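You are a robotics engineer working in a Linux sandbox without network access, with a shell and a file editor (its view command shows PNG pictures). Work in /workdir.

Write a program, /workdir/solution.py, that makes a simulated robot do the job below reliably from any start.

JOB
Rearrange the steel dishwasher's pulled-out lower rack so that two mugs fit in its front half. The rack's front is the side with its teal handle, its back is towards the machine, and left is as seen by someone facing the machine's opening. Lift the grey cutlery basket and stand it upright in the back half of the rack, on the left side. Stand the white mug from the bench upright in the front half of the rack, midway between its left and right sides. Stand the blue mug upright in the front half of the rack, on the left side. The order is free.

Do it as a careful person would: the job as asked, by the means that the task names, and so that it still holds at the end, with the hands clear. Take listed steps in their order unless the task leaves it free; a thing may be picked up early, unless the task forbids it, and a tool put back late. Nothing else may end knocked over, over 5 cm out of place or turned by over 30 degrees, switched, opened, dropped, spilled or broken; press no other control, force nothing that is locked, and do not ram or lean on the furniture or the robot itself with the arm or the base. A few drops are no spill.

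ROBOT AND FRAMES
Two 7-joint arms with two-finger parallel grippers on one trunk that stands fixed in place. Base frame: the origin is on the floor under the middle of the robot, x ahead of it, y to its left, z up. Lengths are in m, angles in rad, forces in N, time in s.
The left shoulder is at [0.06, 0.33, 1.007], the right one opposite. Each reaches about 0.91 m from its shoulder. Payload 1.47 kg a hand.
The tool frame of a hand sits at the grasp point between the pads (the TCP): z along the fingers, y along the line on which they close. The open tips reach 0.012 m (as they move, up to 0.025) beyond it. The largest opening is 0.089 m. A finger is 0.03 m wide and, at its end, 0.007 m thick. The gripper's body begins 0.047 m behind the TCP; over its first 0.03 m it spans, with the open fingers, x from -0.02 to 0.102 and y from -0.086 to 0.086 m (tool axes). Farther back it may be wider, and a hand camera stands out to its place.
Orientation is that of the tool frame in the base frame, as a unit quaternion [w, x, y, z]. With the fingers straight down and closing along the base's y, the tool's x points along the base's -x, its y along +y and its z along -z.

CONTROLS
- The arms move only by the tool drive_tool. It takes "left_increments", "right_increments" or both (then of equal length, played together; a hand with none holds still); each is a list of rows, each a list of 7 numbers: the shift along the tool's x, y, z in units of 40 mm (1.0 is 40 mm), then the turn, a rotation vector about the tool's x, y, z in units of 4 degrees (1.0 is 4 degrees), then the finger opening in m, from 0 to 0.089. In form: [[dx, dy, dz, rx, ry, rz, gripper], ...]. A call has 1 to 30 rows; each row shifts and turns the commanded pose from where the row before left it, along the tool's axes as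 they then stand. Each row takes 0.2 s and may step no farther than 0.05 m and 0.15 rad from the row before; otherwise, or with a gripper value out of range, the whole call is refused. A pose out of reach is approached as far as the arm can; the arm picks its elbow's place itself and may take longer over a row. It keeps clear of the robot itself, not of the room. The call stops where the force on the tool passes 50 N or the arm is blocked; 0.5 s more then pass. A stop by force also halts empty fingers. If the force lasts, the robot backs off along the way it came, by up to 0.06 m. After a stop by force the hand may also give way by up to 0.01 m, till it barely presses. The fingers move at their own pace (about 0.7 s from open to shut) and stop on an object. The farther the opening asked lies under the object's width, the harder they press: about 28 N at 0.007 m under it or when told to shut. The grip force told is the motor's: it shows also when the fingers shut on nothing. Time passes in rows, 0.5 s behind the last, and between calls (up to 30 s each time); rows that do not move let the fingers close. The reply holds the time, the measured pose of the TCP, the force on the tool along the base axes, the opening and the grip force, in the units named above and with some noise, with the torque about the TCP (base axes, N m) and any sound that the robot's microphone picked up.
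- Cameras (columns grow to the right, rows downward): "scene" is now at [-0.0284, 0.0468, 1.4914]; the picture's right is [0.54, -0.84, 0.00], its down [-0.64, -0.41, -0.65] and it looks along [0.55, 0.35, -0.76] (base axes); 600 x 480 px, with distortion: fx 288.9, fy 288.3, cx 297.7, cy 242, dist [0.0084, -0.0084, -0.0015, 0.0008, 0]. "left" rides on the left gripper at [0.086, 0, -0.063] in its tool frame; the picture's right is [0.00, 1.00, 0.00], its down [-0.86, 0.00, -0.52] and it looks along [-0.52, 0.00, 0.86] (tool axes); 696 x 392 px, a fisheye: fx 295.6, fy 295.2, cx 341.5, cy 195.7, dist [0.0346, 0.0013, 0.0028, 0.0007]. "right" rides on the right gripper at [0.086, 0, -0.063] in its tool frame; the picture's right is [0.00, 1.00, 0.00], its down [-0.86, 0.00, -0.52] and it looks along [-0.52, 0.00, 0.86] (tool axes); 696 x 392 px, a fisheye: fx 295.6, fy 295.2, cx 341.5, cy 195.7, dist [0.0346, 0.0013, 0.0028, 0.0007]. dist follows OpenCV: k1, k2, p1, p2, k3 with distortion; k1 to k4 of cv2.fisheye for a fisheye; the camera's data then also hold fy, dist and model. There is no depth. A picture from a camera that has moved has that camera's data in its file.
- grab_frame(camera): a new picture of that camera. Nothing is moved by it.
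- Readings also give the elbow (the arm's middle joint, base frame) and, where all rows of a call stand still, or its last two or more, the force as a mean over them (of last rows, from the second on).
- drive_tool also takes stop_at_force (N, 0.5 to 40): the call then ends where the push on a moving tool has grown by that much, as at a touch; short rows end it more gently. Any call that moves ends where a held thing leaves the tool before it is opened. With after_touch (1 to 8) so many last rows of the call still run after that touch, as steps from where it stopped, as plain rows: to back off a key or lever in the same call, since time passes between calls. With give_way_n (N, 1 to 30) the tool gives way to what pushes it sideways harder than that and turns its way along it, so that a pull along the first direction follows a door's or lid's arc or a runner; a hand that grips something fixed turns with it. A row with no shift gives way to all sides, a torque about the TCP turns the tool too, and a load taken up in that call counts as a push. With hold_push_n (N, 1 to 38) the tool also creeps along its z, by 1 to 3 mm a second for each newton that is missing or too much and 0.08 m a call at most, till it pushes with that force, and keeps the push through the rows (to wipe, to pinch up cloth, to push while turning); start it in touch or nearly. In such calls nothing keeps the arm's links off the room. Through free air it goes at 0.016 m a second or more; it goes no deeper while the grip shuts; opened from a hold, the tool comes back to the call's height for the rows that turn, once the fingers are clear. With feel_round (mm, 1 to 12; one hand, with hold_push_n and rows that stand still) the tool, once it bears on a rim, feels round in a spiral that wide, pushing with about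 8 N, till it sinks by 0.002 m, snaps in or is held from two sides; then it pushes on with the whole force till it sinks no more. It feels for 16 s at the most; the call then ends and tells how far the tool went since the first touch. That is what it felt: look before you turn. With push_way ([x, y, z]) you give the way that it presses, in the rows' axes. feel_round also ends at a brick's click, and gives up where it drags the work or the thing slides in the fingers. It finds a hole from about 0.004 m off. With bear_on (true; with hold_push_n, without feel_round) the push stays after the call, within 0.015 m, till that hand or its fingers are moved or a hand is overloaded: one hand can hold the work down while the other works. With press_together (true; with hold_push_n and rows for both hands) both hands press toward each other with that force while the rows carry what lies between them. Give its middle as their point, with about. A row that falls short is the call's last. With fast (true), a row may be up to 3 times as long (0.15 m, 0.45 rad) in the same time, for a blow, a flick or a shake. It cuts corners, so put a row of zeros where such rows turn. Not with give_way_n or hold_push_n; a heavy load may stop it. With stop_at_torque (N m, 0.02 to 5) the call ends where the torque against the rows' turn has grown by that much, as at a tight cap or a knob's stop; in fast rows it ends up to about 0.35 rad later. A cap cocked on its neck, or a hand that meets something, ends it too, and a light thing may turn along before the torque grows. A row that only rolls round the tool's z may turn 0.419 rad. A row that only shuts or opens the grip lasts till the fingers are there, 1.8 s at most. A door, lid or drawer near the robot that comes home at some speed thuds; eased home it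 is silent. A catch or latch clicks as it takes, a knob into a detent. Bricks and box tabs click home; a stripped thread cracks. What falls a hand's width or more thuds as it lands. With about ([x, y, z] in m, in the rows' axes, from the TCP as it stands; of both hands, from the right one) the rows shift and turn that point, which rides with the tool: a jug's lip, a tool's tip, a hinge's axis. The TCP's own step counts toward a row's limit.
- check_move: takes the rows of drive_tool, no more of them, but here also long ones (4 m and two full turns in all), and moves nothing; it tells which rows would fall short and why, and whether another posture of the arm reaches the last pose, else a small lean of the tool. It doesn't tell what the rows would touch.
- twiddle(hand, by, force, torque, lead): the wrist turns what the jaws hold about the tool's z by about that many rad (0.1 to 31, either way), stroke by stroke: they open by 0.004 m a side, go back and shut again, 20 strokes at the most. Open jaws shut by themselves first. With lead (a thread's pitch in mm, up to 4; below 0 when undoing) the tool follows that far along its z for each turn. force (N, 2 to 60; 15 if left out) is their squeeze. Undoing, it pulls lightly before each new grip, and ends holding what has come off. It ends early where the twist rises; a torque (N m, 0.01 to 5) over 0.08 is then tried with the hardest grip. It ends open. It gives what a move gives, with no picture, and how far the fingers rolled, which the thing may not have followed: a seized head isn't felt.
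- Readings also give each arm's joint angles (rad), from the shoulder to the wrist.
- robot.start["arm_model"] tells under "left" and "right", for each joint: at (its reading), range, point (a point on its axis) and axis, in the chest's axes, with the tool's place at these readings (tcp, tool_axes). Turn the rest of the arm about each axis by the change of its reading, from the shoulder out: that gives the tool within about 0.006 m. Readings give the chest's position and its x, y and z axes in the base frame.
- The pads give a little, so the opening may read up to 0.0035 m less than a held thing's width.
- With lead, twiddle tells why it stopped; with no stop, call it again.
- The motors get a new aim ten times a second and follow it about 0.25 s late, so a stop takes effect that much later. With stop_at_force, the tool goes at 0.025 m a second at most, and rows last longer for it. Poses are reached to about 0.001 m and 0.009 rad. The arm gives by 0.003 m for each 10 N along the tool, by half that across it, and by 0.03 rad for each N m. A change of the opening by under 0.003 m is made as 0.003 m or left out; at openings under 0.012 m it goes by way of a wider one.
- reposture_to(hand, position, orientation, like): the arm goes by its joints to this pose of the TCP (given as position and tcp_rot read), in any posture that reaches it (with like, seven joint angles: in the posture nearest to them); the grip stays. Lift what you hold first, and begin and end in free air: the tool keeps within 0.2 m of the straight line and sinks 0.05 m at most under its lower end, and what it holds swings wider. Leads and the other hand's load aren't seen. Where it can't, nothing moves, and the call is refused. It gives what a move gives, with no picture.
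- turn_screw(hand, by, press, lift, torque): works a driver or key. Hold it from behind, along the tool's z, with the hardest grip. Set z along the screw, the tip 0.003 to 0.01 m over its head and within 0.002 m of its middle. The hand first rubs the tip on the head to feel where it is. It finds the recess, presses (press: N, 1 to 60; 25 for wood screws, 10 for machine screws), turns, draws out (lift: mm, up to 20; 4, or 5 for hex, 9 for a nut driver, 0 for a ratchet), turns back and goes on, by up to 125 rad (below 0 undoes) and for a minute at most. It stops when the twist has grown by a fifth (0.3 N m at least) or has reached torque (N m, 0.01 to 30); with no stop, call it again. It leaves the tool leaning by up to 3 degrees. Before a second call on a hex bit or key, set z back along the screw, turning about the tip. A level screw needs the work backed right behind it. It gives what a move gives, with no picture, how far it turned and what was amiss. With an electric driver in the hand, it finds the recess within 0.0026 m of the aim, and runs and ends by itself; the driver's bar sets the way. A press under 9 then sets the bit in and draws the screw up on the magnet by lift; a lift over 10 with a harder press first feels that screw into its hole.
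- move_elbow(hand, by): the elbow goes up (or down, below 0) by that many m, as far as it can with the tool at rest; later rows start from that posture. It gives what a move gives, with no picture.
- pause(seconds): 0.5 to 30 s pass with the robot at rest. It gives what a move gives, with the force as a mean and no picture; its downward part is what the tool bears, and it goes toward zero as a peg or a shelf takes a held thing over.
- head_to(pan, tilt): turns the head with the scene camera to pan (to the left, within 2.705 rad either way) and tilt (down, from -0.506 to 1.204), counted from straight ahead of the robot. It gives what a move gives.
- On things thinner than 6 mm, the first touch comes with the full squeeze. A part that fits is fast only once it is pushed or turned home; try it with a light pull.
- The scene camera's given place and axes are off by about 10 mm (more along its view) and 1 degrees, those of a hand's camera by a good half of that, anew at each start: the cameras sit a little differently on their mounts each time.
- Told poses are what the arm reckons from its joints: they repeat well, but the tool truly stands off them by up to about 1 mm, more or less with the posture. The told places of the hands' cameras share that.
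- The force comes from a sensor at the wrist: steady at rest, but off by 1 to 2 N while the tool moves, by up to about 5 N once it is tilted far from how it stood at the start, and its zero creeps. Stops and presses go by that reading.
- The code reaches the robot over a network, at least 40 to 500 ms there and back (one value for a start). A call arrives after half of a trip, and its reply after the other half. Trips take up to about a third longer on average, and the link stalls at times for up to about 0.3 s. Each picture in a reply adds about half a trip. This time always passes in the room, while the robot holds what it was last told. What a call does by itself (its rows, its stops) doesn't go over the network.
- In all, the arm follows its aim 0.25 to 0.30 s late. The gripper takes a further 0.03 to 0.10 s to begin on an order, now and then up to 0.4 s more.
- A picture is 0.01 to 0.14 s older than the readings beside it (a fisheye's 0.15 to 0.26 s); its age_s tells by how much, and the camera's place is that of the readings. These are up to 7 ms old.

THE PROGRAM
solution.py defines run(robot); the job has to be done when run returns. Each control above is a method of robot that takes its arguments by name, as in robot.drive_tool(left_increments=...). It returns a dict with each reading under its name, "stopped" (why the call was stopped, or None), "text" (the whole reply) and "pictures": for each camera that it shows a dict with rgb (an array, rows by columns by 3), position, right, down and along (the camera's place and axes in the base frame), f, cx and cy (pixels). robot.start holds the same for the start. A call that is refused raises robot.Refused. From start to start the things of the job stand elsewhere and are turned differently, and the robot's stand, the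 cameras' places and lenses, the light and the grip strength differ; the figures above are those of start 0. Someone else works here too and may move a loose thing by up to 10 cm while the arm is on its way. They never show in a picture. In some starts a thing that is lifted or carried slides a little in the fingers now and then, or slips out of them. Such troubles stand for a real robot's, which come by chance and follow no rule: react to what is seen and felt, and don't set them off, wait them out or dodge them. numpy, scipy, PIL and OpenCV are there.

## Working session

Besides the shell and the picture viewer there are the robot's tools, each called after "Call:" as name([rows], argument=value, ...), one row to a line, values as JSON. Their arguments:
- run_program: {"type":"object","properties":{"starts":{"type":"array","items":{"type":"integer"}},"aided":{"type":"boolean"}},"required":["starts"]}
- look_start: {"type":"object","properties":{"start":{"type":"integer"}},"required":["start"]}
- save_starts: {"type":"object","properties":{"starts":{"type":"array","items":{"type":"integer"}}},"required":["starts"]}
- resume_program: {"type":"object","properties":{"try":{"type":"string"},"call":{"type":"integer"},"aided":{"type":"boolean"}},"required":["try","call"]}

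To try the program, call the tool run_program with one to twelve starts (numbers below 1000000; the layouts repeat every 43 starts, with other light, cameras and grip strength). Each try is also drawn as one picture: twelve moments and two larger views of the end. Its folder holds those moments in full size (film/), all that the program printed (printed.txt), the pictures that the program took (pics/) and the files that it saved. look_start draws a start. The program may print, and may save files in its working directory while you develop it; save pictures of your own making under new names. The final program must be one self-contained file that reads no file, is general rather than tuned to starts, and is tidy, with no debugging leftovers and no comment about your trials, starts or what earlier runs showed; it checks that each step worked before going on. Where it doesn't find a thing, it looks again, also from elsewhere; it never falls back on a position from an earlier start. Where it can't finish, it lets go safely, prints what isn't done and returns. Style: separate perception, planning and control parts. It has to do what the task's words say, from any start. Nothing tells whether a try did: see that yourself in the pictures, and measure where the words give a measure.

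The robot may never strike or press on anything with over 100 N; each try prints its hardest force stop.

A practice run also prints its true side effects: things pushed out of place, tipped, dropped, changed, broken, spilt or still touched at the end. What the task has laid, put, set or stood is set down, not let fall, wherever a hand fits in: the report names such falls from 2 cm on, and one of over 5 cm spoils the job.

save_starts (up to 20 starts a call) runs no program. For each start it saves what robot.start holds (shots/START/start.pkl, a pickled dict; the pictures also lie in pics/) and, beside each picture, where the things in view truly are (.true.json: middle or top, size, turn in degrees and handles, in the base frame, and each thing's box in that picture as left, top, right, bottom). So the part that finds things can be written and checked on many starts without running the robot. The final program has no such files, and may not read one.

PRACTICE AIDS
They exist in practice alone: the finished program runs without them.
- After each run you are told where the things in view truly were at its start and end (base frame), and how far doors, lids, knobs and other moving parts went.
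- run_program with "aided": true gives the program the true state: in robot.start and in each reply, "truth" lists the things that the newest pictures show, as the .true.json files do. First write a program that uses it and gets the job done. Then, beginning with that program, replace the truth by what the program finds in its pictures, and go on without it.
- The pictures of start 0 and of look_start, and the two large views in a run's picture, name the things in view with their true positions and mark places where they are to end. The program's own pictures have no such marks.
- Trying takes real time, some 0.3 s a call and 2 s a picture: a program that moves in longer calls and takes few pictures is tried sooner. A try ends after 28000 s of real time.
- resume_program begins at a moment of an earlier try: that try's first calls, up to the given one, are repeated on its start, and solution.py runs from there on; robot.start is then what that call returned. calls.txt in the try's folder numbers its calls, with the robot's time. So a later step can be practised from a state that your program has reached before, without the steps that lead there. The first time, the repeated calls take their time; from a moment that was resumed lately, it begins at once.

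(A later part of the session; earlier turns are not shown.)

```bash
cd /workdir && ls && wc -l src/* && cat mk.sh && cat src/a_head.py
```

```text
dev
fk.sh
mk.sh
pics
runs
shots
solution.py
src
start0
v
  238 src/a_head.py
  350 src/b_perc.py
  234 src/c_plan.py
   99 src/d_ctrl.py
  338 src/e_job.py
 1259 total
#!/bin/bash
cd /workdir; if [ "$1" = final ]; then cat src/*.py > solution.py; else cat src/*.py dev/aid.py $@ > solution.py; fi; python3 -c "import ast;ast.parse(open('solution.py').read())"; wc -l solution.py
"""Moves the cutlery basket to the back of the dishwasher's lower rack and stands two mugs in front.

The left hand does the work and all the close looking; the right one is parked out of its way.
The parts below are: geometry, shapes of the things, perception, planning, control and the job.
"""
from copy import copy
from dataclasses import dataclass
from itertools import product

import cv2
import numpy as np
from scipy.ndimage import gaussian_filter1d, maximum_filter
from scipy.optimize import least_squares
from scipy.spatial.transform import Rotation


class Trouble(Exception):
    """A step did not work out; the message says how."""


# ======================================================================================
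# Geometry
# ======================================================================================

UP = np.array([0.0, 0.0, 1.0])


def unit(vectors):
    return vectors / (np.linalg.norm(vectors, axis=-1, keepdims=True) + 1e-12)


def wrap(angle):
    return (angle + np.pi) % (2 * np.pi) - np.pi


def turn(rotation_vector):
    return Rotation.from_rotvec(rotation_vector).as_matrix()


def turn_vector(matrix):
    return Rotation.from_matrix(matrix).as_rotvec()


class Pose:
    """A place p with axes R. Calling it takes points from its own frame to its parent's."""

    def __init__(self, p=(0.0, 0.0, 0.0), R=None):
        self.p = np.array(p, float)
        self.R = np.eye(3) if R is None else np.array(R, float)

    @staticmethod
    def upright(p, yaw=0.0):
        return Pose(p, turn(yaw * UP))

    @staticmethod
    def fingers_down(p, yaw, lean=0.0):
        """A tool pose with its camera toward yaw; lean tips the fingers that way."""
        return Pose(p, turn(yaw * UP) @ np.diag([1.0, -1.0, -1.0]) @ turn([0.0, lean, 0.0]))

    def __call__(self, points):
        return np.asarray(points, float) @ self.R.T + self.p

    def __matmul__(self, other):
        return Pose(self(other.p), self.R @ other.R)

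    def inverse(self):
        return Pose(-self.p @ self.R, self.R.T)

    def shifted(self, shift):
        """Shifted along the parent's axes."""
        return Pose(self.p + shift, self.R)

    def nudged(self, change):
        """Shifted by change[:3] along, and turned by change[3:] about, its own axes."""
        return self @ Pose(change[:3], turn(change[3:]))

    @property
    def yaw(self):
        return np.arctan2(self.R[1, 0], self.R[0, 0])

    @property
    def tilt(self):
        return np.arccos(np.clip(self.R[2, 2], -1.0, 1.0))


def distance(one, other):
    return np.linalg.norm(one.p - other.p)


def between(start, goal, share):
    return Pose(start.p + share * (goal.p - start.p), start.R @ turn(share * turn_vector(start.R.T @ goal.R)))


def in_steps(start, path, shift, spin):
    """Poses along the path from the start on, no more than this shift and this spin apart."""
    for goal in path:
        count = 1 + int(max(distance(start, goal) / shift, np.linalg.norm(turn_vector(start.R.T @ goal.R)) / spin))
        yield from (between(start, goal, share) for share in np.arange(1, count + 1) / count)
        start = goal


def along_segments(segments, spacing):
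    """Points along straight segments, and the direction at each."""
    points, directions = [], []
    for start, end in np.array(segments, float):
        count = max(2, int(round(np.linalg.norm(end - start) / spacing)) + 1)
        points.append(np.linspace(start, end, count))
        directions.append(np.tile(unit(end - start), (count, 1)))
    return np.vstack(points), np.vstack(directions)


def circle(radius, height, count=36):
    angles = np.linspace(0.0, 2 * np.pi, count, endpoint=False)
    return np.c_[radius * np.cos(angles), radius * np.sin(angles), np.full(count, height)]


def box_skin(low, high, spacing=0.012):
    """Points all over the faces of a box."""
    axes = [np.linspace(a, b, max(2, int((b - a) / spacing) + 2)) for a, b in zip(low, high)]
    grid = np.stack(np.meshgrid(*axes), -1).reshape(-1, 3)
    return grid[(np.isclose(grid, low) | np.isclose(grid, high)).any(axis=1)]


def gap_to_boxes(points, boxes):
    """The least distance from any point to any box (low, high); below 0 if one lies inside."""
    gap = np.inf
    for low, high in boxes:
        beyond = np.maximum(low - points, points - high)
        distance = np.linalg.norm(np.maximum(beyond, 0.0), axis=1) + np.minimum(beyond.max(axis=1), 0.0)
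        gap = min(gap, distance.min(initial=np.inf))
    return gap


# ======================================================================================
# Shapes of the things
# ======================================================================================

@dataclass
class Lines:
    """Thin strokes by which a thing is known in a picture."""
    points: np.ndarray
    along: np.ndarray
    width: float
    may_be_dark: bool = False


# The rack's frame lies in the middle of its floor: x toward its front, y to the right as seen
# by someone facing the machine, z up.
RACK_HEIGHT = 0.837
BENCH_Z = -0.127
DOOR_Z = -0.054
TINE_ROWS_X = (-0.146, -0.0553, 0.0553, 0.146)
TINE_HEIGHT = 0.07
CROSS_WIRES_X = TINE_ROWS_X + (-0.2145, -0.185, -0.015, 0.015, 0.185, 0.2145)
LONG_WIRES_Y = (-0.235, -0.195, -0.078, 0.0, 0.109, 0.195, 0.235)
RAILS_Z = (0.0715, 0.131)
RACK_SIDE = 0.2565
RACK_END = 0.254
RACK_WIRES = Lines(*along_segments(
    [((x, -0.22, -0.002), (x, 0.22, -0.002)) for x in CROSS_WIRES_X]
    + [((-0.2, y, -0.002), (0.2, y, -0.002)) for y in LONG_WIRES_Y]
    + [((-0.19, y, z), (0.19, y, z)) for y in (-RACK_SIDE, RACK_SIDE) for z in RAILS_Z], 0.015),
    width=0.0035, may_be_dark=True)
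RACK_HANDLE = Lines(*along_segments([((0.26, -0.076, 0.185), (0.26, 0.076, 0.185))], 0.008), width=0.022)


def rack_skin():
    """Points on what stands up from the rack's floor, and on the door's side beneath it."""
    outline = [(RACK_END, -0.21), (RACK_END, 0.21), (0.21, RACK_SIDE), (-RACK_END, RACK_SIDE),
               (-RACK_END, -RACK_SIDE), (0.21, -RACK_SIDE), (RACK_END, -0.21)]
    walls = [((*a, z), (*b, z)) for a, b in zip(outline, outline[1:]) for z in (0.03, 0.1, *RAILS_Z)]
    tines = [((x, y, 0.0), (x, y - 0.014, TINE_HEIGHT))
             for x in TINE_ROWS_X for y in 0.218 - 0.0302 * np.arange(15)]
    door = [((-0.22, y, z), (0.4, y, z)) for y in (-0.3, 0.3) for z in (-0.06, -0.035)]
    wheels = [((-0.22, y, 0.0), (0.22, y, 0.0)) for y in (-0.275, 0.275)]
    return np.vstack([along_segments(walls + tines + door + wheels, 0.008)[0],
                      box_skin((0.25, -0.085, 0.16), (0.272, 0.085, 0.205))])


RACK_SKIN = rack_skin()

# The basket's frame lies in the middle of its foot, with x along its handle. Two slots across
# its underside take a pair of tine rows, so it reaches the rack's floor only at two values of x.
BASKET_SEATS_X = {"back": np.mean(TINE_ROWS_X[:2]), "front": np.mean(TINE_ROWS_X[2:])}
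SLOT_PLAY = 0.004
LID_Z = 0.129
BASKET_HANDLE_Z = 0.212
BASKET_BARS = Lines(*along_segments(
    [((x, side * 0.022, LID_Z), (x, side * 0.073, LID_Z))
     for x in np.linspace(-0.098, 0.098, 14) for side in (-1, 1)]
    + [((-0.09, y, LID_Z), (0.09, y, LID_Z)) for y in (-0.047, 0.047)], 0.015), width=0.004)
BASKET_HANDLE = Lines(*along_segments(
    [((-0.108, 0.0, BASKET_HANDLE_Z), (0.108, 0.0, BASKET_HANDLE_Z))], 0.004), width=0.019)
BASKET_BODY_SKIN = box_skin((-0.114, -0.09, 0.0), (0.114, 0.09, LID_Z + 0.003))
BASKET_HANDLE_SKIN = box_skin((-0.114, -0.01, 0.19), (0.114, 0.01, 0.219))

# A mug's frame lies in the middle of its foot, with x toward its handle.
MUG_RADIUS = 0.039
MUG_HEIGHT = 0.095
MUG_WALL_RADIUS = 0.0358
MUG_RIM = Lines(circle(0.038, MUG_HEIGHT, 48), np.cross(UP, circle(1.0, 0.0, 48)), width=0.0035)
GLASS_RIM = Lines(circle(0.039, 0.092, 48), MUG_RIM.along, width=0.003, may_be_dark=True)
MUG_HANDLE_TOP = np.array([[0.045, 0, 0.084], [0.051, 0, 0.085], [0.057, 0, 0.083],
                           [0.063, 0, 0.079], [0.069, 0, 0.072]])
MUG_HANDLE_BOX = (np.array([MUG_RADIUS, -0.007, 0.02]), np.array([0.078, 0.007, 0.087]))
MUG_BODY_SKIN = np.vstack([circle(MUG_RADIUS, z) for z in np.linspace(0.0, MUG_HEIGHT, 8)])
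MUG_HANDLE_SKIN = box_skin(*MUG_HANDLE_BOX)
MUG_SKIN = np.vstack([MUG_BODY_SKIN, MUG_HANDLE_SKIN])

# The arm and its hand.
SHOULDER = np.array([0.06, 0.33, 1.007])
WRIST_BEHIND_TOOL = 0.247
WRIST_OFFSET = 0.076
ARM_REACH = (0.152, 0.628)
FULL_OPENING = 0.089
CAMERA_IN_TOOL = np.array([0.086, 0.0, -0.063])


def finger_boxes(opening):
    """Boxes round the two fingers and their links, in the tool's frame."""
    tip = 0.025 - 0.013 * (opening / FULL_OPENING) ** 2
    boxes = []
    for half_width, thickness, back, front in ((0.015, 0.012, tip - 0.035, tip),
                                               (0.02, 0.025, -0.047, tip - 0.035),
                                               (0.02, 0.042, -0.08, -0.047)):
        for side in (-1, 1):
            inner, outer = sorted((side * opening / 2, side * (opening / 2 + thickness)))
            boxes.append((np.array([-half_width, inner, back]), np.array([half_width, outer, front])))
    return boxes


def hand_boxes(opening):
    """The fingers, the camera and the gripper's round body."""
    body = [(np.array([-x, -y, -0.3]), np.array([x, y, -0.083]))
            for x, y in ((0.05, 0.017), (0.032, 0.034), (0.012, 0.049))]
    return finger_boxes(opening) + body + [(np.array([-0.02, -0.04, -0.1]), np.array([0.102, 0.04, -0.047]))]
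```

```bash
cd /workdir && cat src/b_perc.py
```

```text
# ======================================================================================
# Perception
# ======================================================================================

class View:
    """A picture with its camera. `mount` corrects where the camera sits on the hand."""

    def __init__(self, picture, mount=np.zeros(6)):
        axes = np.array([picture["right"], picture["down"], picture["along"]], float).T
        self.told = Pose(picture["position"], Rotation.from_matrix(axes).as_matrix())
        self.pose = self.told.nudged(mount)
        self.focal = np.array([picture["f"], picture.get("fy", picture["f"])])
        self.centre = np.array([picture["cx"], picture["cy"]])
        self.distortion = np.array(picture.get("dist", np.zeros(5)), float)
        self.fisheye = picture.get("model") == "fisheye"
        rgb = cv2.GaussianBlur(np.asarray(picture["rgb"], np.float32), (0, 0), 0.6)
        red, green, blue = np.moveaxis(rgb, -1, 0)
        level = rgb.max(axis=-1) + 12.0
        self.shade = np.log(rgb.mean(axis=-1) + 15.0)
        self.teal = np.clip((np.minimum(green, blue) - red - 0.7 * abs(green - blue)) / level * 6 - 0.1, 0, 1)
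        self.blue = np.clip((blue - np.maximum(red, green)) / level * 5 - 0.7, 0, 1)
        self.colourful = (level - 12.0 - rgb.min(axis=-1)) / level
        self.open = np.zeros(self.shade.shape, np.float32)
        self.open[2:-2, 2:-2] = 1.0
        if self.fisheye:
            rows, columns = np.indices(self.shade.shape)
            self.open *= np.hypot(columns - self.centre[0], rows - self.centre[1]) < 0.475 * rgb.shape[1]

    def project(self, points, pose=None):
        pose = pose or self.pose
        x, y, z = np.moveaxis((points - pose.p) @ pose.R, -1, 0)
        k = self.distortion
        if self.fisheye:
            radius = np.hypot(x, y) + 1e-12
            angle = np.arctan2(radius, z)
            scale = angle * np.polyval([*k[3::-1], 1.0], angle ** 2) / radius
            flat = np.stack([x * scale, y * scale], -1)
        else:
            x, y = (np.clip(c / np.maximum(z, 1e-6), -1.6, 1.6) for c in (x, y))
            r2 = x * x + y * y
            scale = np.polyval([k[4], k[1], k[0], 1.0], r2)
            flat = np.stack([x * scale + 2 * k[2] * x * y + k[3] * (r2 + 2 * x * x),
                             y * scale + 2 * k[3] * x * y + k[2] * (r2 + 2 * y * y)], -1)
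        return flat * self.focal + self.centre

    def read(self, layer, points):
        """The values of a layer of the picture at these points; nan where they are out of sight."""
        pixels = self.project(points).astype(np.float32)
        flat = pixels.reshape(len(pixels), -1, 2)
        values, seen = (cv2.remap(image, flat, None, cv2.INTER_LINEAR) for image in (layer, self.open))
        return np.where(seen > 0.99, values, np.nan).reshape(pixels.shape[:-1])

    def without(self, *clouds):
        """This view with the outlines of these point clouds counted as out of sight."""
        other = copy(self)
        other.open = self.open.copy()
        for cloud in clouds:
            outline = cv2.convexHull(self.project(cloud).astype(np.int32))
            cv2.fillConvexPoly(other.open, outline, 0.0)
            cv2.polylines(other.open, [outline], True, 0.0, 5)
        return other

    def taken_from(self, pose):
        other = copy(self)
        other.pose = pose
        return other


def hand_view(picture, tool, opening, mount=np.zeros(6)):
    """The view of a hand's camera, less what the fingers hide."""
    return View(picture, mount).without(*(tool(box_skin(*box)) for box in finger_boxes(opening)))


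def mean_seen(values, least=1):
    seen = values[~np.isnan(values)]
    return seen.mean() if len(seen) >= least else np.nan


def best_of(choices):
    """The best of (score, choice) pairs."""
    return max(choices, key=lambda choice: choice[0])[1]


def sweep(view, lines, frame, half, layer=None, cap=0.25, step=0.002):
    """Slides the lines over the frame's x and y, by up to `half`, and scores how well they show.

    Returns the local bests as (score, pose), the best first.
    """
    layer = view.shade if layer is None else layer
    gap = 1.15 * lines.width
    span = (np.array(half) / step).astype(int)
    pad = np.ceil((abs(lines.points[:, :2]).max(axis=0) + gap) / step).astype(int) + 1
    xs, ys = (step * np.arange(-n, n + 1) for n in span + pad)
    total = np.zeros(2 * span + 1, np.float32)

    def window(plane, point):
        i, j = np.round(point[:2] / step).astype(int) + pad
        return plane[i:i + total.shape[0], j:j + total.shape[1]]

    def ridge(plane, point, offset):
        return window(plane, point) - (window(plane, point + offset) + window(plane, point - offset)) / 2

    for z in np.unique(lines.points[:, 2]):
        plane = view.read(layer, frame(np.stack(np.meshgrid(xs, ys, [z], indexing="ij"), -1)[:, :, 0]))
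        level = lines.points[:, 2] == z
        for point, along in zip(lines.points[level], lines.along[level]):
            across = ridge(plane, point, gap * np.cross(UP, along))
            if lines.may_be_dark:
                across = np.maximum(across, -0.7 * across)
            evidence = np.clip(across, -cap / 2, cap)
            if layer is view.shade:
                evidence -= np.minimum(abs(ridge(plane, point, gap * along)), cap)
            total += np.nan_to_num(evidence)
    total /= cap * len(lines.points)
    peaks = np.argwhere(total == maximum_filter(total, 7))
    peaks = peaks[np.argsort(-total[tuple(peaks.T)])[:12]]
    return [(total[tuple(at)], frame @ Pose([*((at - span) * step), 0.0])) for at in peaks]


def trace(view, lines, pose, reach):
    """Looks across each point of the lines for the stroke, up to `reach` to either side.

    Returns which points are in sight and which were found, with the pixel found and the
    direction across the stroke in the picture.
    """
    step, blur = 0.0004, 0.42 * lines.width
    points, along = pose(lines.points), lines.along @ pose.R.T
    across = unit(np.cross(along, points - view.pose.p))
    count, margin = int(reach / step), int(2.5 * blur / step)
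    offsets = step * np.arange(-count - margin, count + margin + 1)
    strip = points[:, None] + offsets[:, None] * across[:, None]
    profile = np.mean([view.read(view.shade, strip + t * along[:, None]) for t in (-0.002, 0.0, 0.002)], axis=0)
    seen = ~np.isnan(profile).any(axis=1)
    profile = np.nan_to_num(profile - profile[:, [count + margin]])
    response = -gaussian_filter1d(profile, blur / step, order=2, mode="nearest")[:, margin:-margin] * (blur / step) ** 2
    if lines.may_be_dark:
        response = np.maximum(response, -0.7 * response)
    best = response.argmax(axis=1)
    found = seen & (best > 0) & (best < 2 * count) & (response.max(axis=1) > 0.02)
    pixels = view.project(strip[np.arange(len(best)), best + margin])
    run = unit(view.project(points + 0.002 * along) - view.project(points))
    return seen, found, pixels, np.c_[-run[:, 1], run[:, 0]]


@dataclass
class Fit:
    pose: Pose
    support: float
    coverage: float
    mount: np.ndarray


def align(views, lines, pose, freedom, pivot=None, reaches=(0.005, 0.003, 0.002), mount_freedom=None):
    """Fits the lines to the pictures, starting from `pose`.

    `freedom` tells how far the thing may be off along and about the axes of `pivot` (by default
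    its own). With `mount_freedom`, the camera's seat on the hand is fitted too.
    """
    pivot = pivot or pose
    local = pivot.inverse() @ pose
    scale = np.r_[freedom, np.zeros(6) if mount_freedom is None else mount_freedom]
    free = scale > 0

    def state(x):
        change = np.zeros(12)
        change[free] = x * scale[free]
        cameras = [view.pose if mount_freedom is None else view.told.nudged(change[6:]) for view in views]
        return pivot.nudged(change[:6]) @ local, cameras, change[6:]

    def misses(x, traces):
        """How far, in mm, each stroke found lies from where it is expected."""
        now, cameras, _ = state(x)
        parts = []
        for view, camera, (_, found, pixels, across) in zip(views, cameras, traces):
            points = now(lines.points[found])
            error = ((view.project(points, camera) - pixels[found]) * across[found]).sum(axis=1)
            parts.append(1000 * error * np.linalg.norm(points - camera.p, axis=1) / view.focal[0])
        return np.concatenate(parts)

    x, cameras = np.zeros(free.sum()), [view.pose for view in views]
    for reach in reaches:
        traces = [trace(view.taken_from(camera), lines, pose, reach) for view, camera in zip(views, cameras)]
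        x = least_squares(lambda x: np.r_[misses(x, traces), 0.3 * x], x, loss="cauchy", f_scale=200 * reach + 0.2).x
        pose, cameras, mount = state(x)
    seen = sum(in_sight.sum() for in_sight, *_ in traces)
    hits = (abs(misses(x, traces)) < 1.0).sum()
    return Fit(pose, hits / max(seen, 1), seen / len(views) / len(lines.points), mount)


LEVEL_FREEDOM = (0.01, 0.01, 0.0, 0.0, 0.0, 0.03)


def plane_grid(half, step):
    steps = np.arange(-half, half, step)
    return np.stack(np.meshgrid(steps, steps, [0.0], indexing="ij"), -1)[:, :, 0]


def wire_direction(view, centre):
    """The direction, up to quarter turns, in which most strokes run round this point."""
    def order(yaw):
        plane = view.read(view.shade, Pose.upright(centre, yaw)(plane_grid(0.25, 0.002)))
        total = 0.0
        for rows in (plane, plane.T):
            ridges = np.nan_to_num(np.clip(2 * rows[2:-2] - rows[:-4] - rows[4:], -0.4, 0.4))
            total += (ridges.mean(axis=1) ** 2).sum()
        return total

    return max(np.radians(np.arange(0.0, 90.0)), key=order)


def handle_match(view, handle, pose):
    """How well a teal handle ends where it should; up to 1."""
    ends, outward = pose(handle.points[[0, -1]]), np.outer([-1, 1], pose.R @ handle.along[0])
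    within, beyond = (view.read(view.teal, ends + offsets[:, None, None] * outward)
                      for offsets in (np.linspace(-0.016, 0.0, 9), np.linspace(0.008, 0.024, 9)))
    return 2 * np.nan_to_num(mean_seen(np.minimum(within, 0.5)) - mean_seen(np.minimum(beyond, 0.5)))


def spot_rack(view):
    """The rack's rough pose from a picture that shows its teal handle and a part of its floor, or None."""
    grid = plane_grid(0.3, 0.005) + [*view.pose.p[:2], RACK_HEIGHT + RACK_HANDLE.points[0, 2]]
    teal = grid[view.read(view.teal, grid) > 0.5]
    if len(teal) < 30:
        return None
    centre = [*np.median(teal, axis=0)[:2], RACK_HEIGHT]
    yaw, choices = wire_direction(view, centre), []
    for quarter in range(4):
        frame = Pose.upright(centre, yaw + quarter * np.pi / 2) @ Pose([-RACK_END, 0.0, 0.0])
        for bar, guess in sweep(view, RACK_HANDLE, frame, (0.25, 0.25), view.teal, cap=0.8, step=0.003)[:4]:
            wires, pose = sweep(view, RACK_WIRES, guess, (0.024, 0.024), cap=0.15)[0]
            ends = max(handle_match(view, RACK_HANDLE, guess.nudged([0, y, 0, 0, 0, 0])) for y in (-0.012, 0.0, 0.012))
            choices.append((max(wires, 0.0) * bar * (0.5 + max(ends, 0.0)), pose, bar, wires, ends))
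    choices.sort(key=lambda choice: -choice[0])
    print('DBG spot', [(round(c[0], 2), round(c[2], 2), round(c[3], 2), round(c[4], 2), c[1].p[:2].round(3), round(np.degrees(c[1].yaw))) for c in choices[:6]])
    return choices[0][1] if choices[0][0] > 0.1 else None


def survey_rack(views, rough):
    """Fits the rack and the camera's seat on the hand to pictures taken with the hand turned differently."""
    peaks = [sweep(view, RACK_WIRES, rough, (0.07, 0.05), cap=0.15) for view in views]
    fits = []
    for _, guess in peaks[0][:3]:
        shifted = []
        for view, choices in zip(views, peaks):
            near = next((pose for _, pose in choices if distance(pose, guess) < 0.028), guess)
            shifted.append(view.taken_from(view.pose.shifted(guess.p - near.p)))
        fits.append(align(shifted, RACK_WIRES, guess, LEVEL_FREEDOM, reaches=(0.007, 0.005, 0.003, 0.002),
                          mount_freedom=(0.006, 0.006, 0.006, 0.01, 0.01, 0.01)))
    print('DBG survey', [round(f.support, 2) for f in fits])
    return max(fits, key=lambda fit: fit.support)


def track_rack(view, rack):
    """The rack's pose now: it rolls along its rails at a light push."""
    rolled = best_of(sweep(view, RACK_WIRES, rack, (0.1, 0.0), cap=0.15))
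    stayed, moved = (align([view], RACK_WIRES, guess, (0.005, 0.0, 0.0, 0.0, 0.0, 0.0)) for guess in (rack, rolled))
    fit = moved if moved.support > stayed.support + 0.15 else stayed
    print('DBG track', round(stayed.support, 2), round(moved.support, 2), round(fit.coverage, 2), (rack.inverse() @ fit.pose).p.round(4))
    return fit.pose if fit.support > 0.45 and fit.coverage > 0.2 else rack


def find_basket(view, frame, half, yaws=(0.0,)):
    """The basket's pose within `half` of the frame's origin and turned by about one of `yaws`, or None."""
    guesses = []
    for yaw in yaws:
        rough = best_of(sweep(view, BASKET_HANDLE, frame @ Pose.upright((0, 0, 0), yaw), half, view.teal, cap=0.5))
        lids = view.without(rough(BASKET_HANDLE_SKIN))
        guesses += [(score + 0.2 * handle_match(view, BASKET_HANDLE, pose), pose)
                    for score, pose in sweep(lids, BASKET_BARS, rough, (min(half[0], 0.032), 0.014), step=0.001)[:4]]
    guess = best_of(guesses)
    fit = align([view.without(guess(BASKET_HANDLE_SKIN))], BASKET_BARS, guess, (0.004, 0.004, 0.003, 0.01, 0.01, 0.08))
    teal = mean_seen(view.read(view.teal, fit.pose(BASKET_HANDLE.points)), 10)
    print('DBG basket', sorted((round(s, 2) for s, _ in guesses), reverse=True)[:4], round(fit.support, 2), round(fit.coverage, 2), round(teal, 2), round(handle_match(view, BASKET_HANDLE, fit.pose), 2))
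    return fit.pose if fit.support > 0.6 and fit.coverage > 0.25 and teal > 0.4 else None


SLIDE_FREEDOM = (0.01, 0.001, 0.01, 0.02, 0.15, 0.02)


def track_held(view, lines, pose, tool):
    """The pose of a held thing, or None. It may have slid down and swung between the pads, but hardly sideways."""
    def likelihood(fit):
        sideways = (fit.pose.inverse()(tool.p) - pose.inverse()(tool.p))[:2]
        return fit.support - 25 * np.linalg.norm(sideways)

    guesses = [tool.nudged([0, 0, 0, 0, swing, 0]) @ tool.inverse() @ pose.shifted(-slide * UP)
               for slide, swing in [(0, 0), (0.008, 0), (0.016, 0), (0.024, 0), (0.032, 0), (0.004, 0.12), (0.004, -0.12)]]
    fits = [align([view], lines, guess, SLIDE_FREEDOM, pivot=tool, reaches=(0.006, 0.004, 0.002)) for guess in guesses]
    fit = max(fits, key=likelihood)
    print('DBG held', [round(f.support, 2) for f in [fit] + fits], round(fit.coverage, 2))
    return fit.pose if fit.support > 0.5 and fit.coverage > 0.25 else None


def blueness(view, mug):
    """How blue the side of a mug is that faces the camera, its rim's edge included."""
    wall = mug(MUG_BODY_SKIN)
    outward = unit((wall - mug.p) * [1, 1, 0])
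    facing = (unit(view.pose.p - wall) * outward).sum(axis=1) > 0.15
    return mean_seen(view.read(view.blue, wall[facing]), 8) if facing.sum() > 8 else np.nan


def find_rims(view, frame, half):
    """Fits of the upright mugs that stand on the frame's plane within `half` of its origin."""
    fits = []
    for score, guess in sweep(view, MUG_RIM, frame, half)[:6]:
        if score > 0.15 and all(distance(guess, fit.pose) > 1.5 * MUG_RADIUS for fit in fits):
            fit = align([view], MUG_RIM, guess, (0.005, 0.005, 0.0, 0.0, 0.0, 0.0))
            print('DBG rim', fit.pose.p.round(3), round(score, 2), round(fit.support, 2), round(fit.coverage, 2), round(blueness(view, fit.pose), 2))
            if score > 0.35 * fit.coverage and fit.support > 0.5 and fit.coverage > 0.5:
                fits.append(fit)
    return fits


HANDLE_CONTRAST = {"white": 0.22, "blue": 0.08}


def turn_to_handle(view, mug, colour):
    """The mug's pose with x toward its handle, from a picture taken above it; and whether one of this colour shows."""
    bearings = np.radians(np.arange(0.0, 360.0, 2.0))
    poses = [Pose.upright(mug.p, bearing) for bearing in bearings]
    layer = view.blue if colour == "blue" else view.shade - 2 * view.blue
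    middle, left, right = (view.read(layer, np.array([pose(MUG_HANDLE_TOP + [0, y, 0]) for pose in poses]))
                           for y in (0.0, 0.012, -0.012))
    contrast = np.nan_to_num(np.clip(middle - np.maximum(left, right), -0.2, 0.5)).mean(axis=1)
    contrast = gaussian_filter1d(contrast, 1.5, mode="wrap")
    print('DBG handle', colour, round(contrast.max(), 2), np.degrees(bearings[contrast.argmax()]))
    return poses[contrast.argmax()], contrast.max() > HANDLE_CONTRAST[colour]


def find_neighbours(view, mug):
    """Points on the mugs and glasses that stand close to this mug, which is masked out of the view."""
    known, clouds = [mug], []
    for _, guess in sweep(view, GLASS_RIM, mug, (0.17, 0.17), cap=0.2)[:8]:
        fit = align([view], GLASS_RIM, guess, (0.005, 0.005, 0.0, 0.0, 0.0, 0.0))
        if fit.support > 0.6 and fit.coverage > 0.3 and all(distance(fit.pose, pose) > 1.8 * MUG_RADIUS for pose in known):
            handles = [turn_to_handle(view, fit.pose, colour) for colour in HANDLE_CONTRAST]
            print('DBG neighbour', fit.pose.p.round(3), round(fit.support, 2), round(fit.coverage, 2), [h[1] for h in handles])
            known.append(fit.pose)
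            clouds += [fit.pose(MUG_BODY_SKIN), *(pose(MUG_HANDLE_SKIN) for pose, shows in handles if shows)]
    return clouds


def clutter_gauge(view, frame):
    """A function that tells what share of some points in the frame is seen over anything but bare bench."""
    smooth = cv2.GaussianBlur(view.shade, (0, 0), 0.8)
    busy = ((np.hypot(*np.gradient(smooth)) > 0.035) | (view.colourful > 0.35)) * view.open
    busy = cv2.dilate(busy, np.ones((7, 7)))
    return lambda points: np.nan_to_num(view.read(busy, frame(points))).mean()
```

```bash
cd /workdir && cat src/c_plan.py src/d_ctrl.py
```

```text
# ======================================================================================
# Planning
# ======================================================================================

# Heights above the rack's floor: of the empty tool, and of the foot of what it carries.
TRAVEL_Z = 0.27
MUG_CARRY_Z = 0.185
MUG_ARRIVAL_Z = 0.15
BASKET_CARRY_Z = 0.088
CLEAR_OF_MACHINE_X = 0.02
BASKET_GOAL = Pose([BASKET_SEATS_X["back"], -0.151, 0.0])
# The floor between the tine rows is too open for a mug; in front of the last row its wires lie close.
MUG_GOALS = {"white": np.array([0.196, 0.0, 0.0]), "blue": np.array([0.197, -0.155, 0.0])}
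PINCH_DEPTH = 0.02
PINCH_OPENING = 0.034
RELEASE_OPENING = 0.024
MAX_ROLL = np.radians(146)
USUAL_JOINTS = np.array([0.0, 0.0, 0.0, 1.6, 0.0, 1.55, 0.0])
PARKING_POINT = np.array([0.33, -0.42, 1.15])
REST_POINT = np.array([0.52, 0.45, 1.15])
ELBOW_SWING = 0.8
FINGER_ROOM = 0.005


def bearing_from_shoulder(point):
    return np.arctan2(point[1] - SHOULDER[1], point[0] - SHOULDER[0])


def wrist_roll(tool):
    """About how far the wrist's last joint is turned from its middle."""
    return wrap(tool.yaw - bearing_from_shoulder(tool.p) - 0.15)


def stretch(tool):
    """The distance from the shoulder to the wrist's middle."""
    axis = tool.R[:, 2]
    offset = tool.p - WRIST_BEHIND_TOOL * axis - SHOULDER
    return np.linalg.norm(offset - WRIST_OFFSET * unit(offset - (offset @ axis) * axis))


def in_reach(tool):
    return ARM_REACH[0] < stretch(tool) < ARM_REACH[1] and abs(wrist_roll(tool)) < MAX_ROLL


def eased(tool):
    """The pose with its fingers tipped away from the shoulder by as much as it takes to reach it."""
    axis = np.cross(unit((tool.p - SHOULDER) * [1, 1, 0]), UP)
    poses = [Pose(tool.p, turn(angle * axis) @ tool.R) for angle in np.arange(0.0, 0.6, 0.02)]
    return next((pose for pose in poses if stretch(pose) < ARM_REACH[1]), poses[-1])


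def drawn_in(tool):
    """The pose shifted toward the shoulder by as much as it takes to reach it."""
    poses = [tool.shifted(by * unit((SHOULDER - tool.p) * [1, 1, 0])) for by in np.arange(0.0, 0.2, 0.005)]
    return next((pose for pose in poses if stretch(pose) < ARM_REACH[1] + 0.01), poses[-1])


class ArmModel:
    """Works out postures of the left arm in which its elbow keeps off the machine."""

    def __init__(self, start):
        model, chest = start["arm_model"]["left"], np.array(start["chest position"])
        self.angles, self.limits = np.array(model["at"]), np.array(model["range"])
        self.points, self.axes = model["point"] + chest, unit(np.array(model["axis"]))
        self.tool = Pose(model["tcp"] + chest, Rotation.from_matrix(np.transpose(model["tool_axes"])).as_matrix())

    def tool_at(self, angles):
        moved = Pose()
        for point, R in zip(self.points, turn(self.axes * (angles - self.angles)[:, None])):
            moved = moved @ Pose(point - R @ point, R)
        return moved @ self.tool

    def posture(self, goal):
        """The joint angles that put the tool at the goal; the farther left, the more the elbow is swung to the right."""
        bearing = bearing_from_shoulder(goal.p)

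        def misses(angles):
            error = goal.inverse() @ self.tool_at(angles)
            swing = np.clip(bearing, 0.0, ELBOW_SWING) * np.sin(2 * np.arctan(angles[1] / 0.3))
            return np.r_[5 * error.p, turn_vector(error.R), 0.05 * (angles[2] + swing)]

        guess = USUAL_JOINTS + [-bearing, 0, 0, 0, 0, 0, wrist_roll(goal)]
        low, high = (self.limits + [0.05, -0.05]).T
        return least_squares(misses, np.clip(guess, low, high), bounds=(low, high), xtol=1e-4).x

    def stations(self, start, goal, halvings=4):
        """Poses and postures on the straight way, so close that the tool hardly leaves it between them."""
        joints = self.posture(goal)
        if halvings == 0 or abs(joints - self.posture(start))[:6].max() < 0.36:
            return [(goal, joints)]
        middle = between(start, goal, 0.5)
        return self.stations(start, middle, halvings - 1) + self.stations(middle, goal, halvings - 1)


def survey_poses(rack):
    """Views of the rack's floor with the hand turned three ways; the last one is above the basket."""
    return [eased(rack @ Pose.fingers_down(point, np.radians(yaw), lean)) for point, yaw, lean in (
        ((0.11, -0.16, 0.31), 0, 0.0), ((0.12, -0.15, 0.31), 90, 0.0),
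        ((0.12, -0.15, 0.31), 180, 0.35), ((0.15, -0.04, 0.31), 180, 0.4))]


def view_from_above(point, rack, start):
    """A tool pose that holds the camera at this point, looking down, and is easy to reach from the start."""
    choices = []
    for yaw in np.radians(np.arange(0, 360, 10)):
        tool = Pose.fingers_down(point, yaw, 0.4)
        tool = tool.shifted(-tool.R @ CAMERA_IN_TOOL)
        wrist = tool([0, 0, -WRIST_BEHIND_TOOL])
        strain = (max(0.0, stretch(tool) - 0.58) + max(0.0, 0.42 - np.linalg.norm((wrist - SHOULDER)[:2]))
                  + max(0.0, CLEAR_OF_MACHINE_X - rack.inverse()(wrist)[0]))
        if abs(wrist_roll(tool)) < MAX_ROLL - 0.2:
            choices.append((-100 * strain - abs(wrist_roll(tool) - wrist_roll(start)), tool))
    return eased(best_of(choices))


def basket_grip(basket, rack):
    """The basket's pose with x toward the rack's front, and the tool on its handle in that frame.

    The hand leans back so that the wrist keeps away from the machine.
    """
    if abs(wrap(basket.yaw - rack.yaw)) > np.pi / 2:
        basket = basket @ Pose.upright((0, 0, 0), np.pi)
    return basket, basket.inverse() @ eased(basket @ Pose.fingers_down((0.0, 0.0, 0.2), np.pi, 0.17))


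def basket_route(basket):
    """The basket's poses up and along the tine rows until it is free; and on, to the left and then back."""
    sideways = np.clip(BASKET_GOAL.p[1] - basket.p[1], -0.09, 0.09)
    rise = BASKET_CARRY_Z - basket.p[2]
    lift = [basket.shifted([0.0, 0.1 * sideways, 0.012]), basket.shifted([0.0, sideways, rise])]
    carry = [Pose([min(basket.p[0], 0.07), BASKET_GOAL.p[1] + 0.015, BASKET_CARRY_Z + 0.01]), BASKET_GOAL.shifted(BASKET_CARRY_Z * UP)]
    return lift, carry


def mug_lift(tool, mug):
    """Tool poses that take the mug up above the things on the bench and the rack's side."""
    top = RACK_HEIGHT + MUG_CARRY_Z - mug.p[2]
    return [drawn_in(tool.shifted(height * UP)) for height in (min(0.06, top), top)]


def mug_route(goal):
    """The mug's poses in over the rack's side, and on behind its handle."""
    return [Pose([0.16, -0.2, MUG_CARRY_Z], goal.R), Pose([0.16, goal.p[1], MUG_ARRIVAL_Z], goal.R)]


def room_for(boxes, pose, obstacles):
    """The least gap between boxes that come straight down to this pose and the obstacle points."""
    near = obstacles[np.linalg.norm((obstacles - pose.p)[:, :2], axis=1) < 0.16]
    lowered = np.vstack([near - drop * UP for drop in np.arange(0.0, 0.2, 0.04)])
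    return gap_to_boxes(pose.inverse()(lowered), boxes)


@dataclass
class MugPlan:
    grip: Pose    # the tool in the mug's frame
    goal: Pose    # the mug in the rack's frame
    score: float


def merit(room):
    """The first centimetre of room counts most."""
    return min(room, 0.02) + 3 * min(room, 0.012)


class MugPlanner:
    """Chooses where to pinch a mug's wall and which way the mug is to face. It works in the rack's frame.

    `standing` holds points on the things round about, and pinches near the poses in `refused` are left out.
    `clutter` tells for some points what share of them is not seen over bare bench.
    """

    PINCHES = [Pose.fingers_down(Pose.upright((0, 0, 0), bearing)([MUG_WALL_RADIUS, 0.0, MUG_HEIGHT - PINCH_DEPTH]), bearing + side)
               for bearing, side in product(np.radians(np.arange(70, 291, 10)), np.radians([-90, 90]))]
    FINGERS = box_skin((-0.02, -0.035, -0.01), (0.02, 0.035, 0.02), 0.007)

    def __init__(self, colour, rack, standing, refused, clutter):
        self.rack, self.refused, self.clutter = rack, refused, clutter
        self.obstacles = np.vstack([RACK_SKIN, *standing])
        self.placings = list(self._placings(colour))

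    def _placings(self, colour):
        """For each pinch, the best way to stand the mug at its goal, with the handle away from the other mug."""
        place = MUG_GOALS[colour]
        away = unit(2 * place - sum(MUG_GOALS.values()))
        goals = [Pose.upright(place, yaw) for yaw in np.radians(np.arange(0, 360, 10))]
        handle_rooms = [room_for([MUG_HANDLE_BOX], goal, self.obstacles) for goal in goals]
        for grip in self.PINCHES:
            plans = []
            for goal, handle_room in zip(goals, handle_rooms):
                above = goal.shifted([-0.015, 0.0, MUG_ARRIVAL_Z + 0.02])
                if handle_room > FINGER_ROOM and all(in_reach(self.rack @ pose @ grip) for pose in (goal, above)):
                    hand_room = room_for(hand_boxes(RELEASE_OPENING), goal @ grip, self.obstacles)
                    score = merit(handle_room) + merit(hand_room) + 0.008 * goal.R[:, 0] @ away - 0.1 * abs(grip.p[1])
                    plans += [MugPlan(grip, goal, score)] if hand_room > FINGER_ROOM else []
            if plans:
                yield max(plans, key=lambda plan: plan.score)

    def _room(self, mug, grip):
        tool = mug @ grip
        if not in_reach(self.rack @ tool) or any(distance(self.rack @ tool, pose) < 0.025 for pose in self.refused):
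            return -1.0
        return room_for(hand_boxes(PINCH_OPENING), tool, self.obstacles)

    def direct(self, mug, least_room=FINGER_ROOM):
        """The best plan that takes the mug to its goal in one grip, or None."""
        rooms = [(self._room(mug, plan.grip), plan) for plan in self.placings]
        choices = [(plan.score + merit(room) + 0.5 * min(stretch(self.rack @ mug @ plan.grip), 0.2)
                    - 0.04 * self.clutter((mug @ plan.grip)(self.FINGERS)), plan)
                   for room, plan in rooms if room > least_room]
        return best_of(choices) if choices else None

    def _wall_room(self, mug):
        beside = self.obstacles[self.obstacles[:, 2] < mug.p[2] + MUG_HEIGHT + 0.02]
        return np.linalg.norm((beside - mug.p)[:, :2], axis=1).min() - MUG_RADIUS

    def aside(self, mug):
        """A short move on the bench after which there is a direct plan, or None."""
        moves = []
        for x, y, yaw in product(0.02 * np.arange(-2, 4), 0.02 * np.arange(-3, 3), np.radians(np.arange(-120, 121, 30))):
            way = [Pose.upright(mug.p + share * np.array([x, y, 0.0]), mug.yaw + share * yaw) for share in (0.25, 0.5, 0.75, 1.0)]
            moves.append((self.clutter(np.vstack([pose(MUG_SKIN) for pose in way])) + np.hypot(x, y) + 0.02 * abs(yaw), way))
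        grips = [grip for grip in self.PINCHES if self._room(mug, grip) > FINGER_ROOM]
        wall_room = min(self._wall_room(mug), 2 * FINGER_ROOM) - 0.001
        handle_room = min(room_for([MUG_HANDLE_BOX], mug, self.obstacles), 2 * FINGER_ROOM) - 0.001
        for cost, way in sorted(moves, key=lambda move: move[0]):
            if (grips and all(self._wall_room(pose) > wall_room and room_for([MUG_HANDLE_BOX], pose, self.obstacles) > handle_room
                              for pose in way) and self.direct(way[-1], 3 * FINGER_ROOM)):
                room, grip = max(((min(self._room(pose, grip) for pose in [mug, *way]), grip) for grip in grips),
                                 key=lambda choice: choice[0])
                if room > FINGER_ROOM:
                    return MugPlan(grip, way[-1], -cost)
        return None


# ======================================================================================
# Control
# ======================================================================================

class Hand:
    """One arm with its gripper."""

    ROW_SHIFT, ROW_TURN = 0.04, np.radians(4.0)
    MAX_ROWS, MAX_TURN = 30, 0.135

    def __init__(self, robot, side):
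        self.robot, self.side = robot, side
        self.reading = robot.start
        self.order = FULL_OPENING
        self.trail = []    # the poses and postures that it has left by `reposture`

    @property
    def pose(self):
        w, x, y, z = self.reading[self.side + "_tcp_rot"]
        return Pose(self.reading[self.side + "_position"], Rotation.from_quat([x, y, z, w]).as_matrix())

    @property
    def opening(self):
        return self.reading[self.side + "_gripper_width"]

    @property
    def joints(self):
        return np.array(self.reading[self.side + "_joint angles"])

    def look(self, mount=np.zeros(6)):
        self.reading = {**self.reading, **self.robot.grab_frame(camera=self.side)}
        return hand_view(self.reading["pictures"][self.side], self.pose, self.opening, mount)

    def move(self, *path, step=0.04):
        """Goes through free air and comes to rest at the last pose."""
        goal = path[-1]
        self._drive(self._rows(path, step) + self._still(2))
        if distance(self.pose, goal) > 0.003:
            self._drive(self._rows([goal], step) + self._still(2))
        if distance(self.pose, goal) > 0.012:
            raise Trouble("the arm fell short")

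    def feel(self, *path, force=5.0):
        """Goes slowly along the path and tells whether a touch stopped it."""
        return self._drive(self._rows(path, 0.01) + self._still(1), stop_at_force=force)

    def swing_elbow(self, joints):
        """Brings the arm step by step into this posture while the tool keeps its pose."""
        pose, start = self.pose, self.joints
        for like in np.linspace(start, joints, int(abs(joints - start).max() / 0.4 + 1.5))[1:]:
            self.reposture(pose, like)

    def roll_wrist(self, angle):
        """Turns the last joint alone to this angle."""
        change = angle - self.joints[6]
        if abs(change) > 0.2:
            self.reposture(self.pose.nudged([0, 0, 0, 0, 0, -change]), np.r_[self.joints[:6], angle])

    def set_opening(self, opening):
        self.order = opening
        self._drive(self._still(1))

    def reposture(self, pose, like):
        self.trail.append((self.pose, self.joints))
        x, y, z, w = Rotation.from_matrix(pose.R).as_quat().tolist()
        self._call(self.robot.reposture_to, hand=self.side, position=pose.p.tolist(),
                   orientation=[w, x, y, z], like=like.tolist())

    def retrace(self):
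        """Goes back along the trail to where it began."""
        for pose, joints in self.trail[::-1]:
            self.reposture(pose, joints)
        self.trail = []

    def _still(self, count):
        return [[0.0] * 6 + [self.order]] * count

    def _rows(self, path, step):
        poses = [self.pose, *in_steps(self.pose, path, step, self.MAX_TURN)]
        changes = [before.inverse() @ after for before, after in zip(poses, poses[1:])]
        return [[*(change.p / self.ROW_SHIFT).tolist(), *(turn_vector(change.R) / self.ROW_TURN).tolist(), self.order]
                for change in changes]

    def _drive(self, rows, **options):
        parts = (rows[first:first + self.MAX_ROWS] for first in range(0, len(rows), self.MAX_ROWS))
        return any(self._call(self.robot.drive_tool, **{self.side + "_increments": part}, **options) for part in parts)

    def _call(self, control, **arguments):
        """Returns True at the touch asked for; any other stop is a trouble."""
        try:
            self.reading = control(**arguments)
        except self.robot.Refused as refusal:
            raise Trouble(f"a move was refused: {refusal}") from refusal
        stopped = self.reading["stopped"]
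        if stopped and "as much as was asked" not in stopped:
            raise Trouble(stopped)
        return bool(stopped)
```

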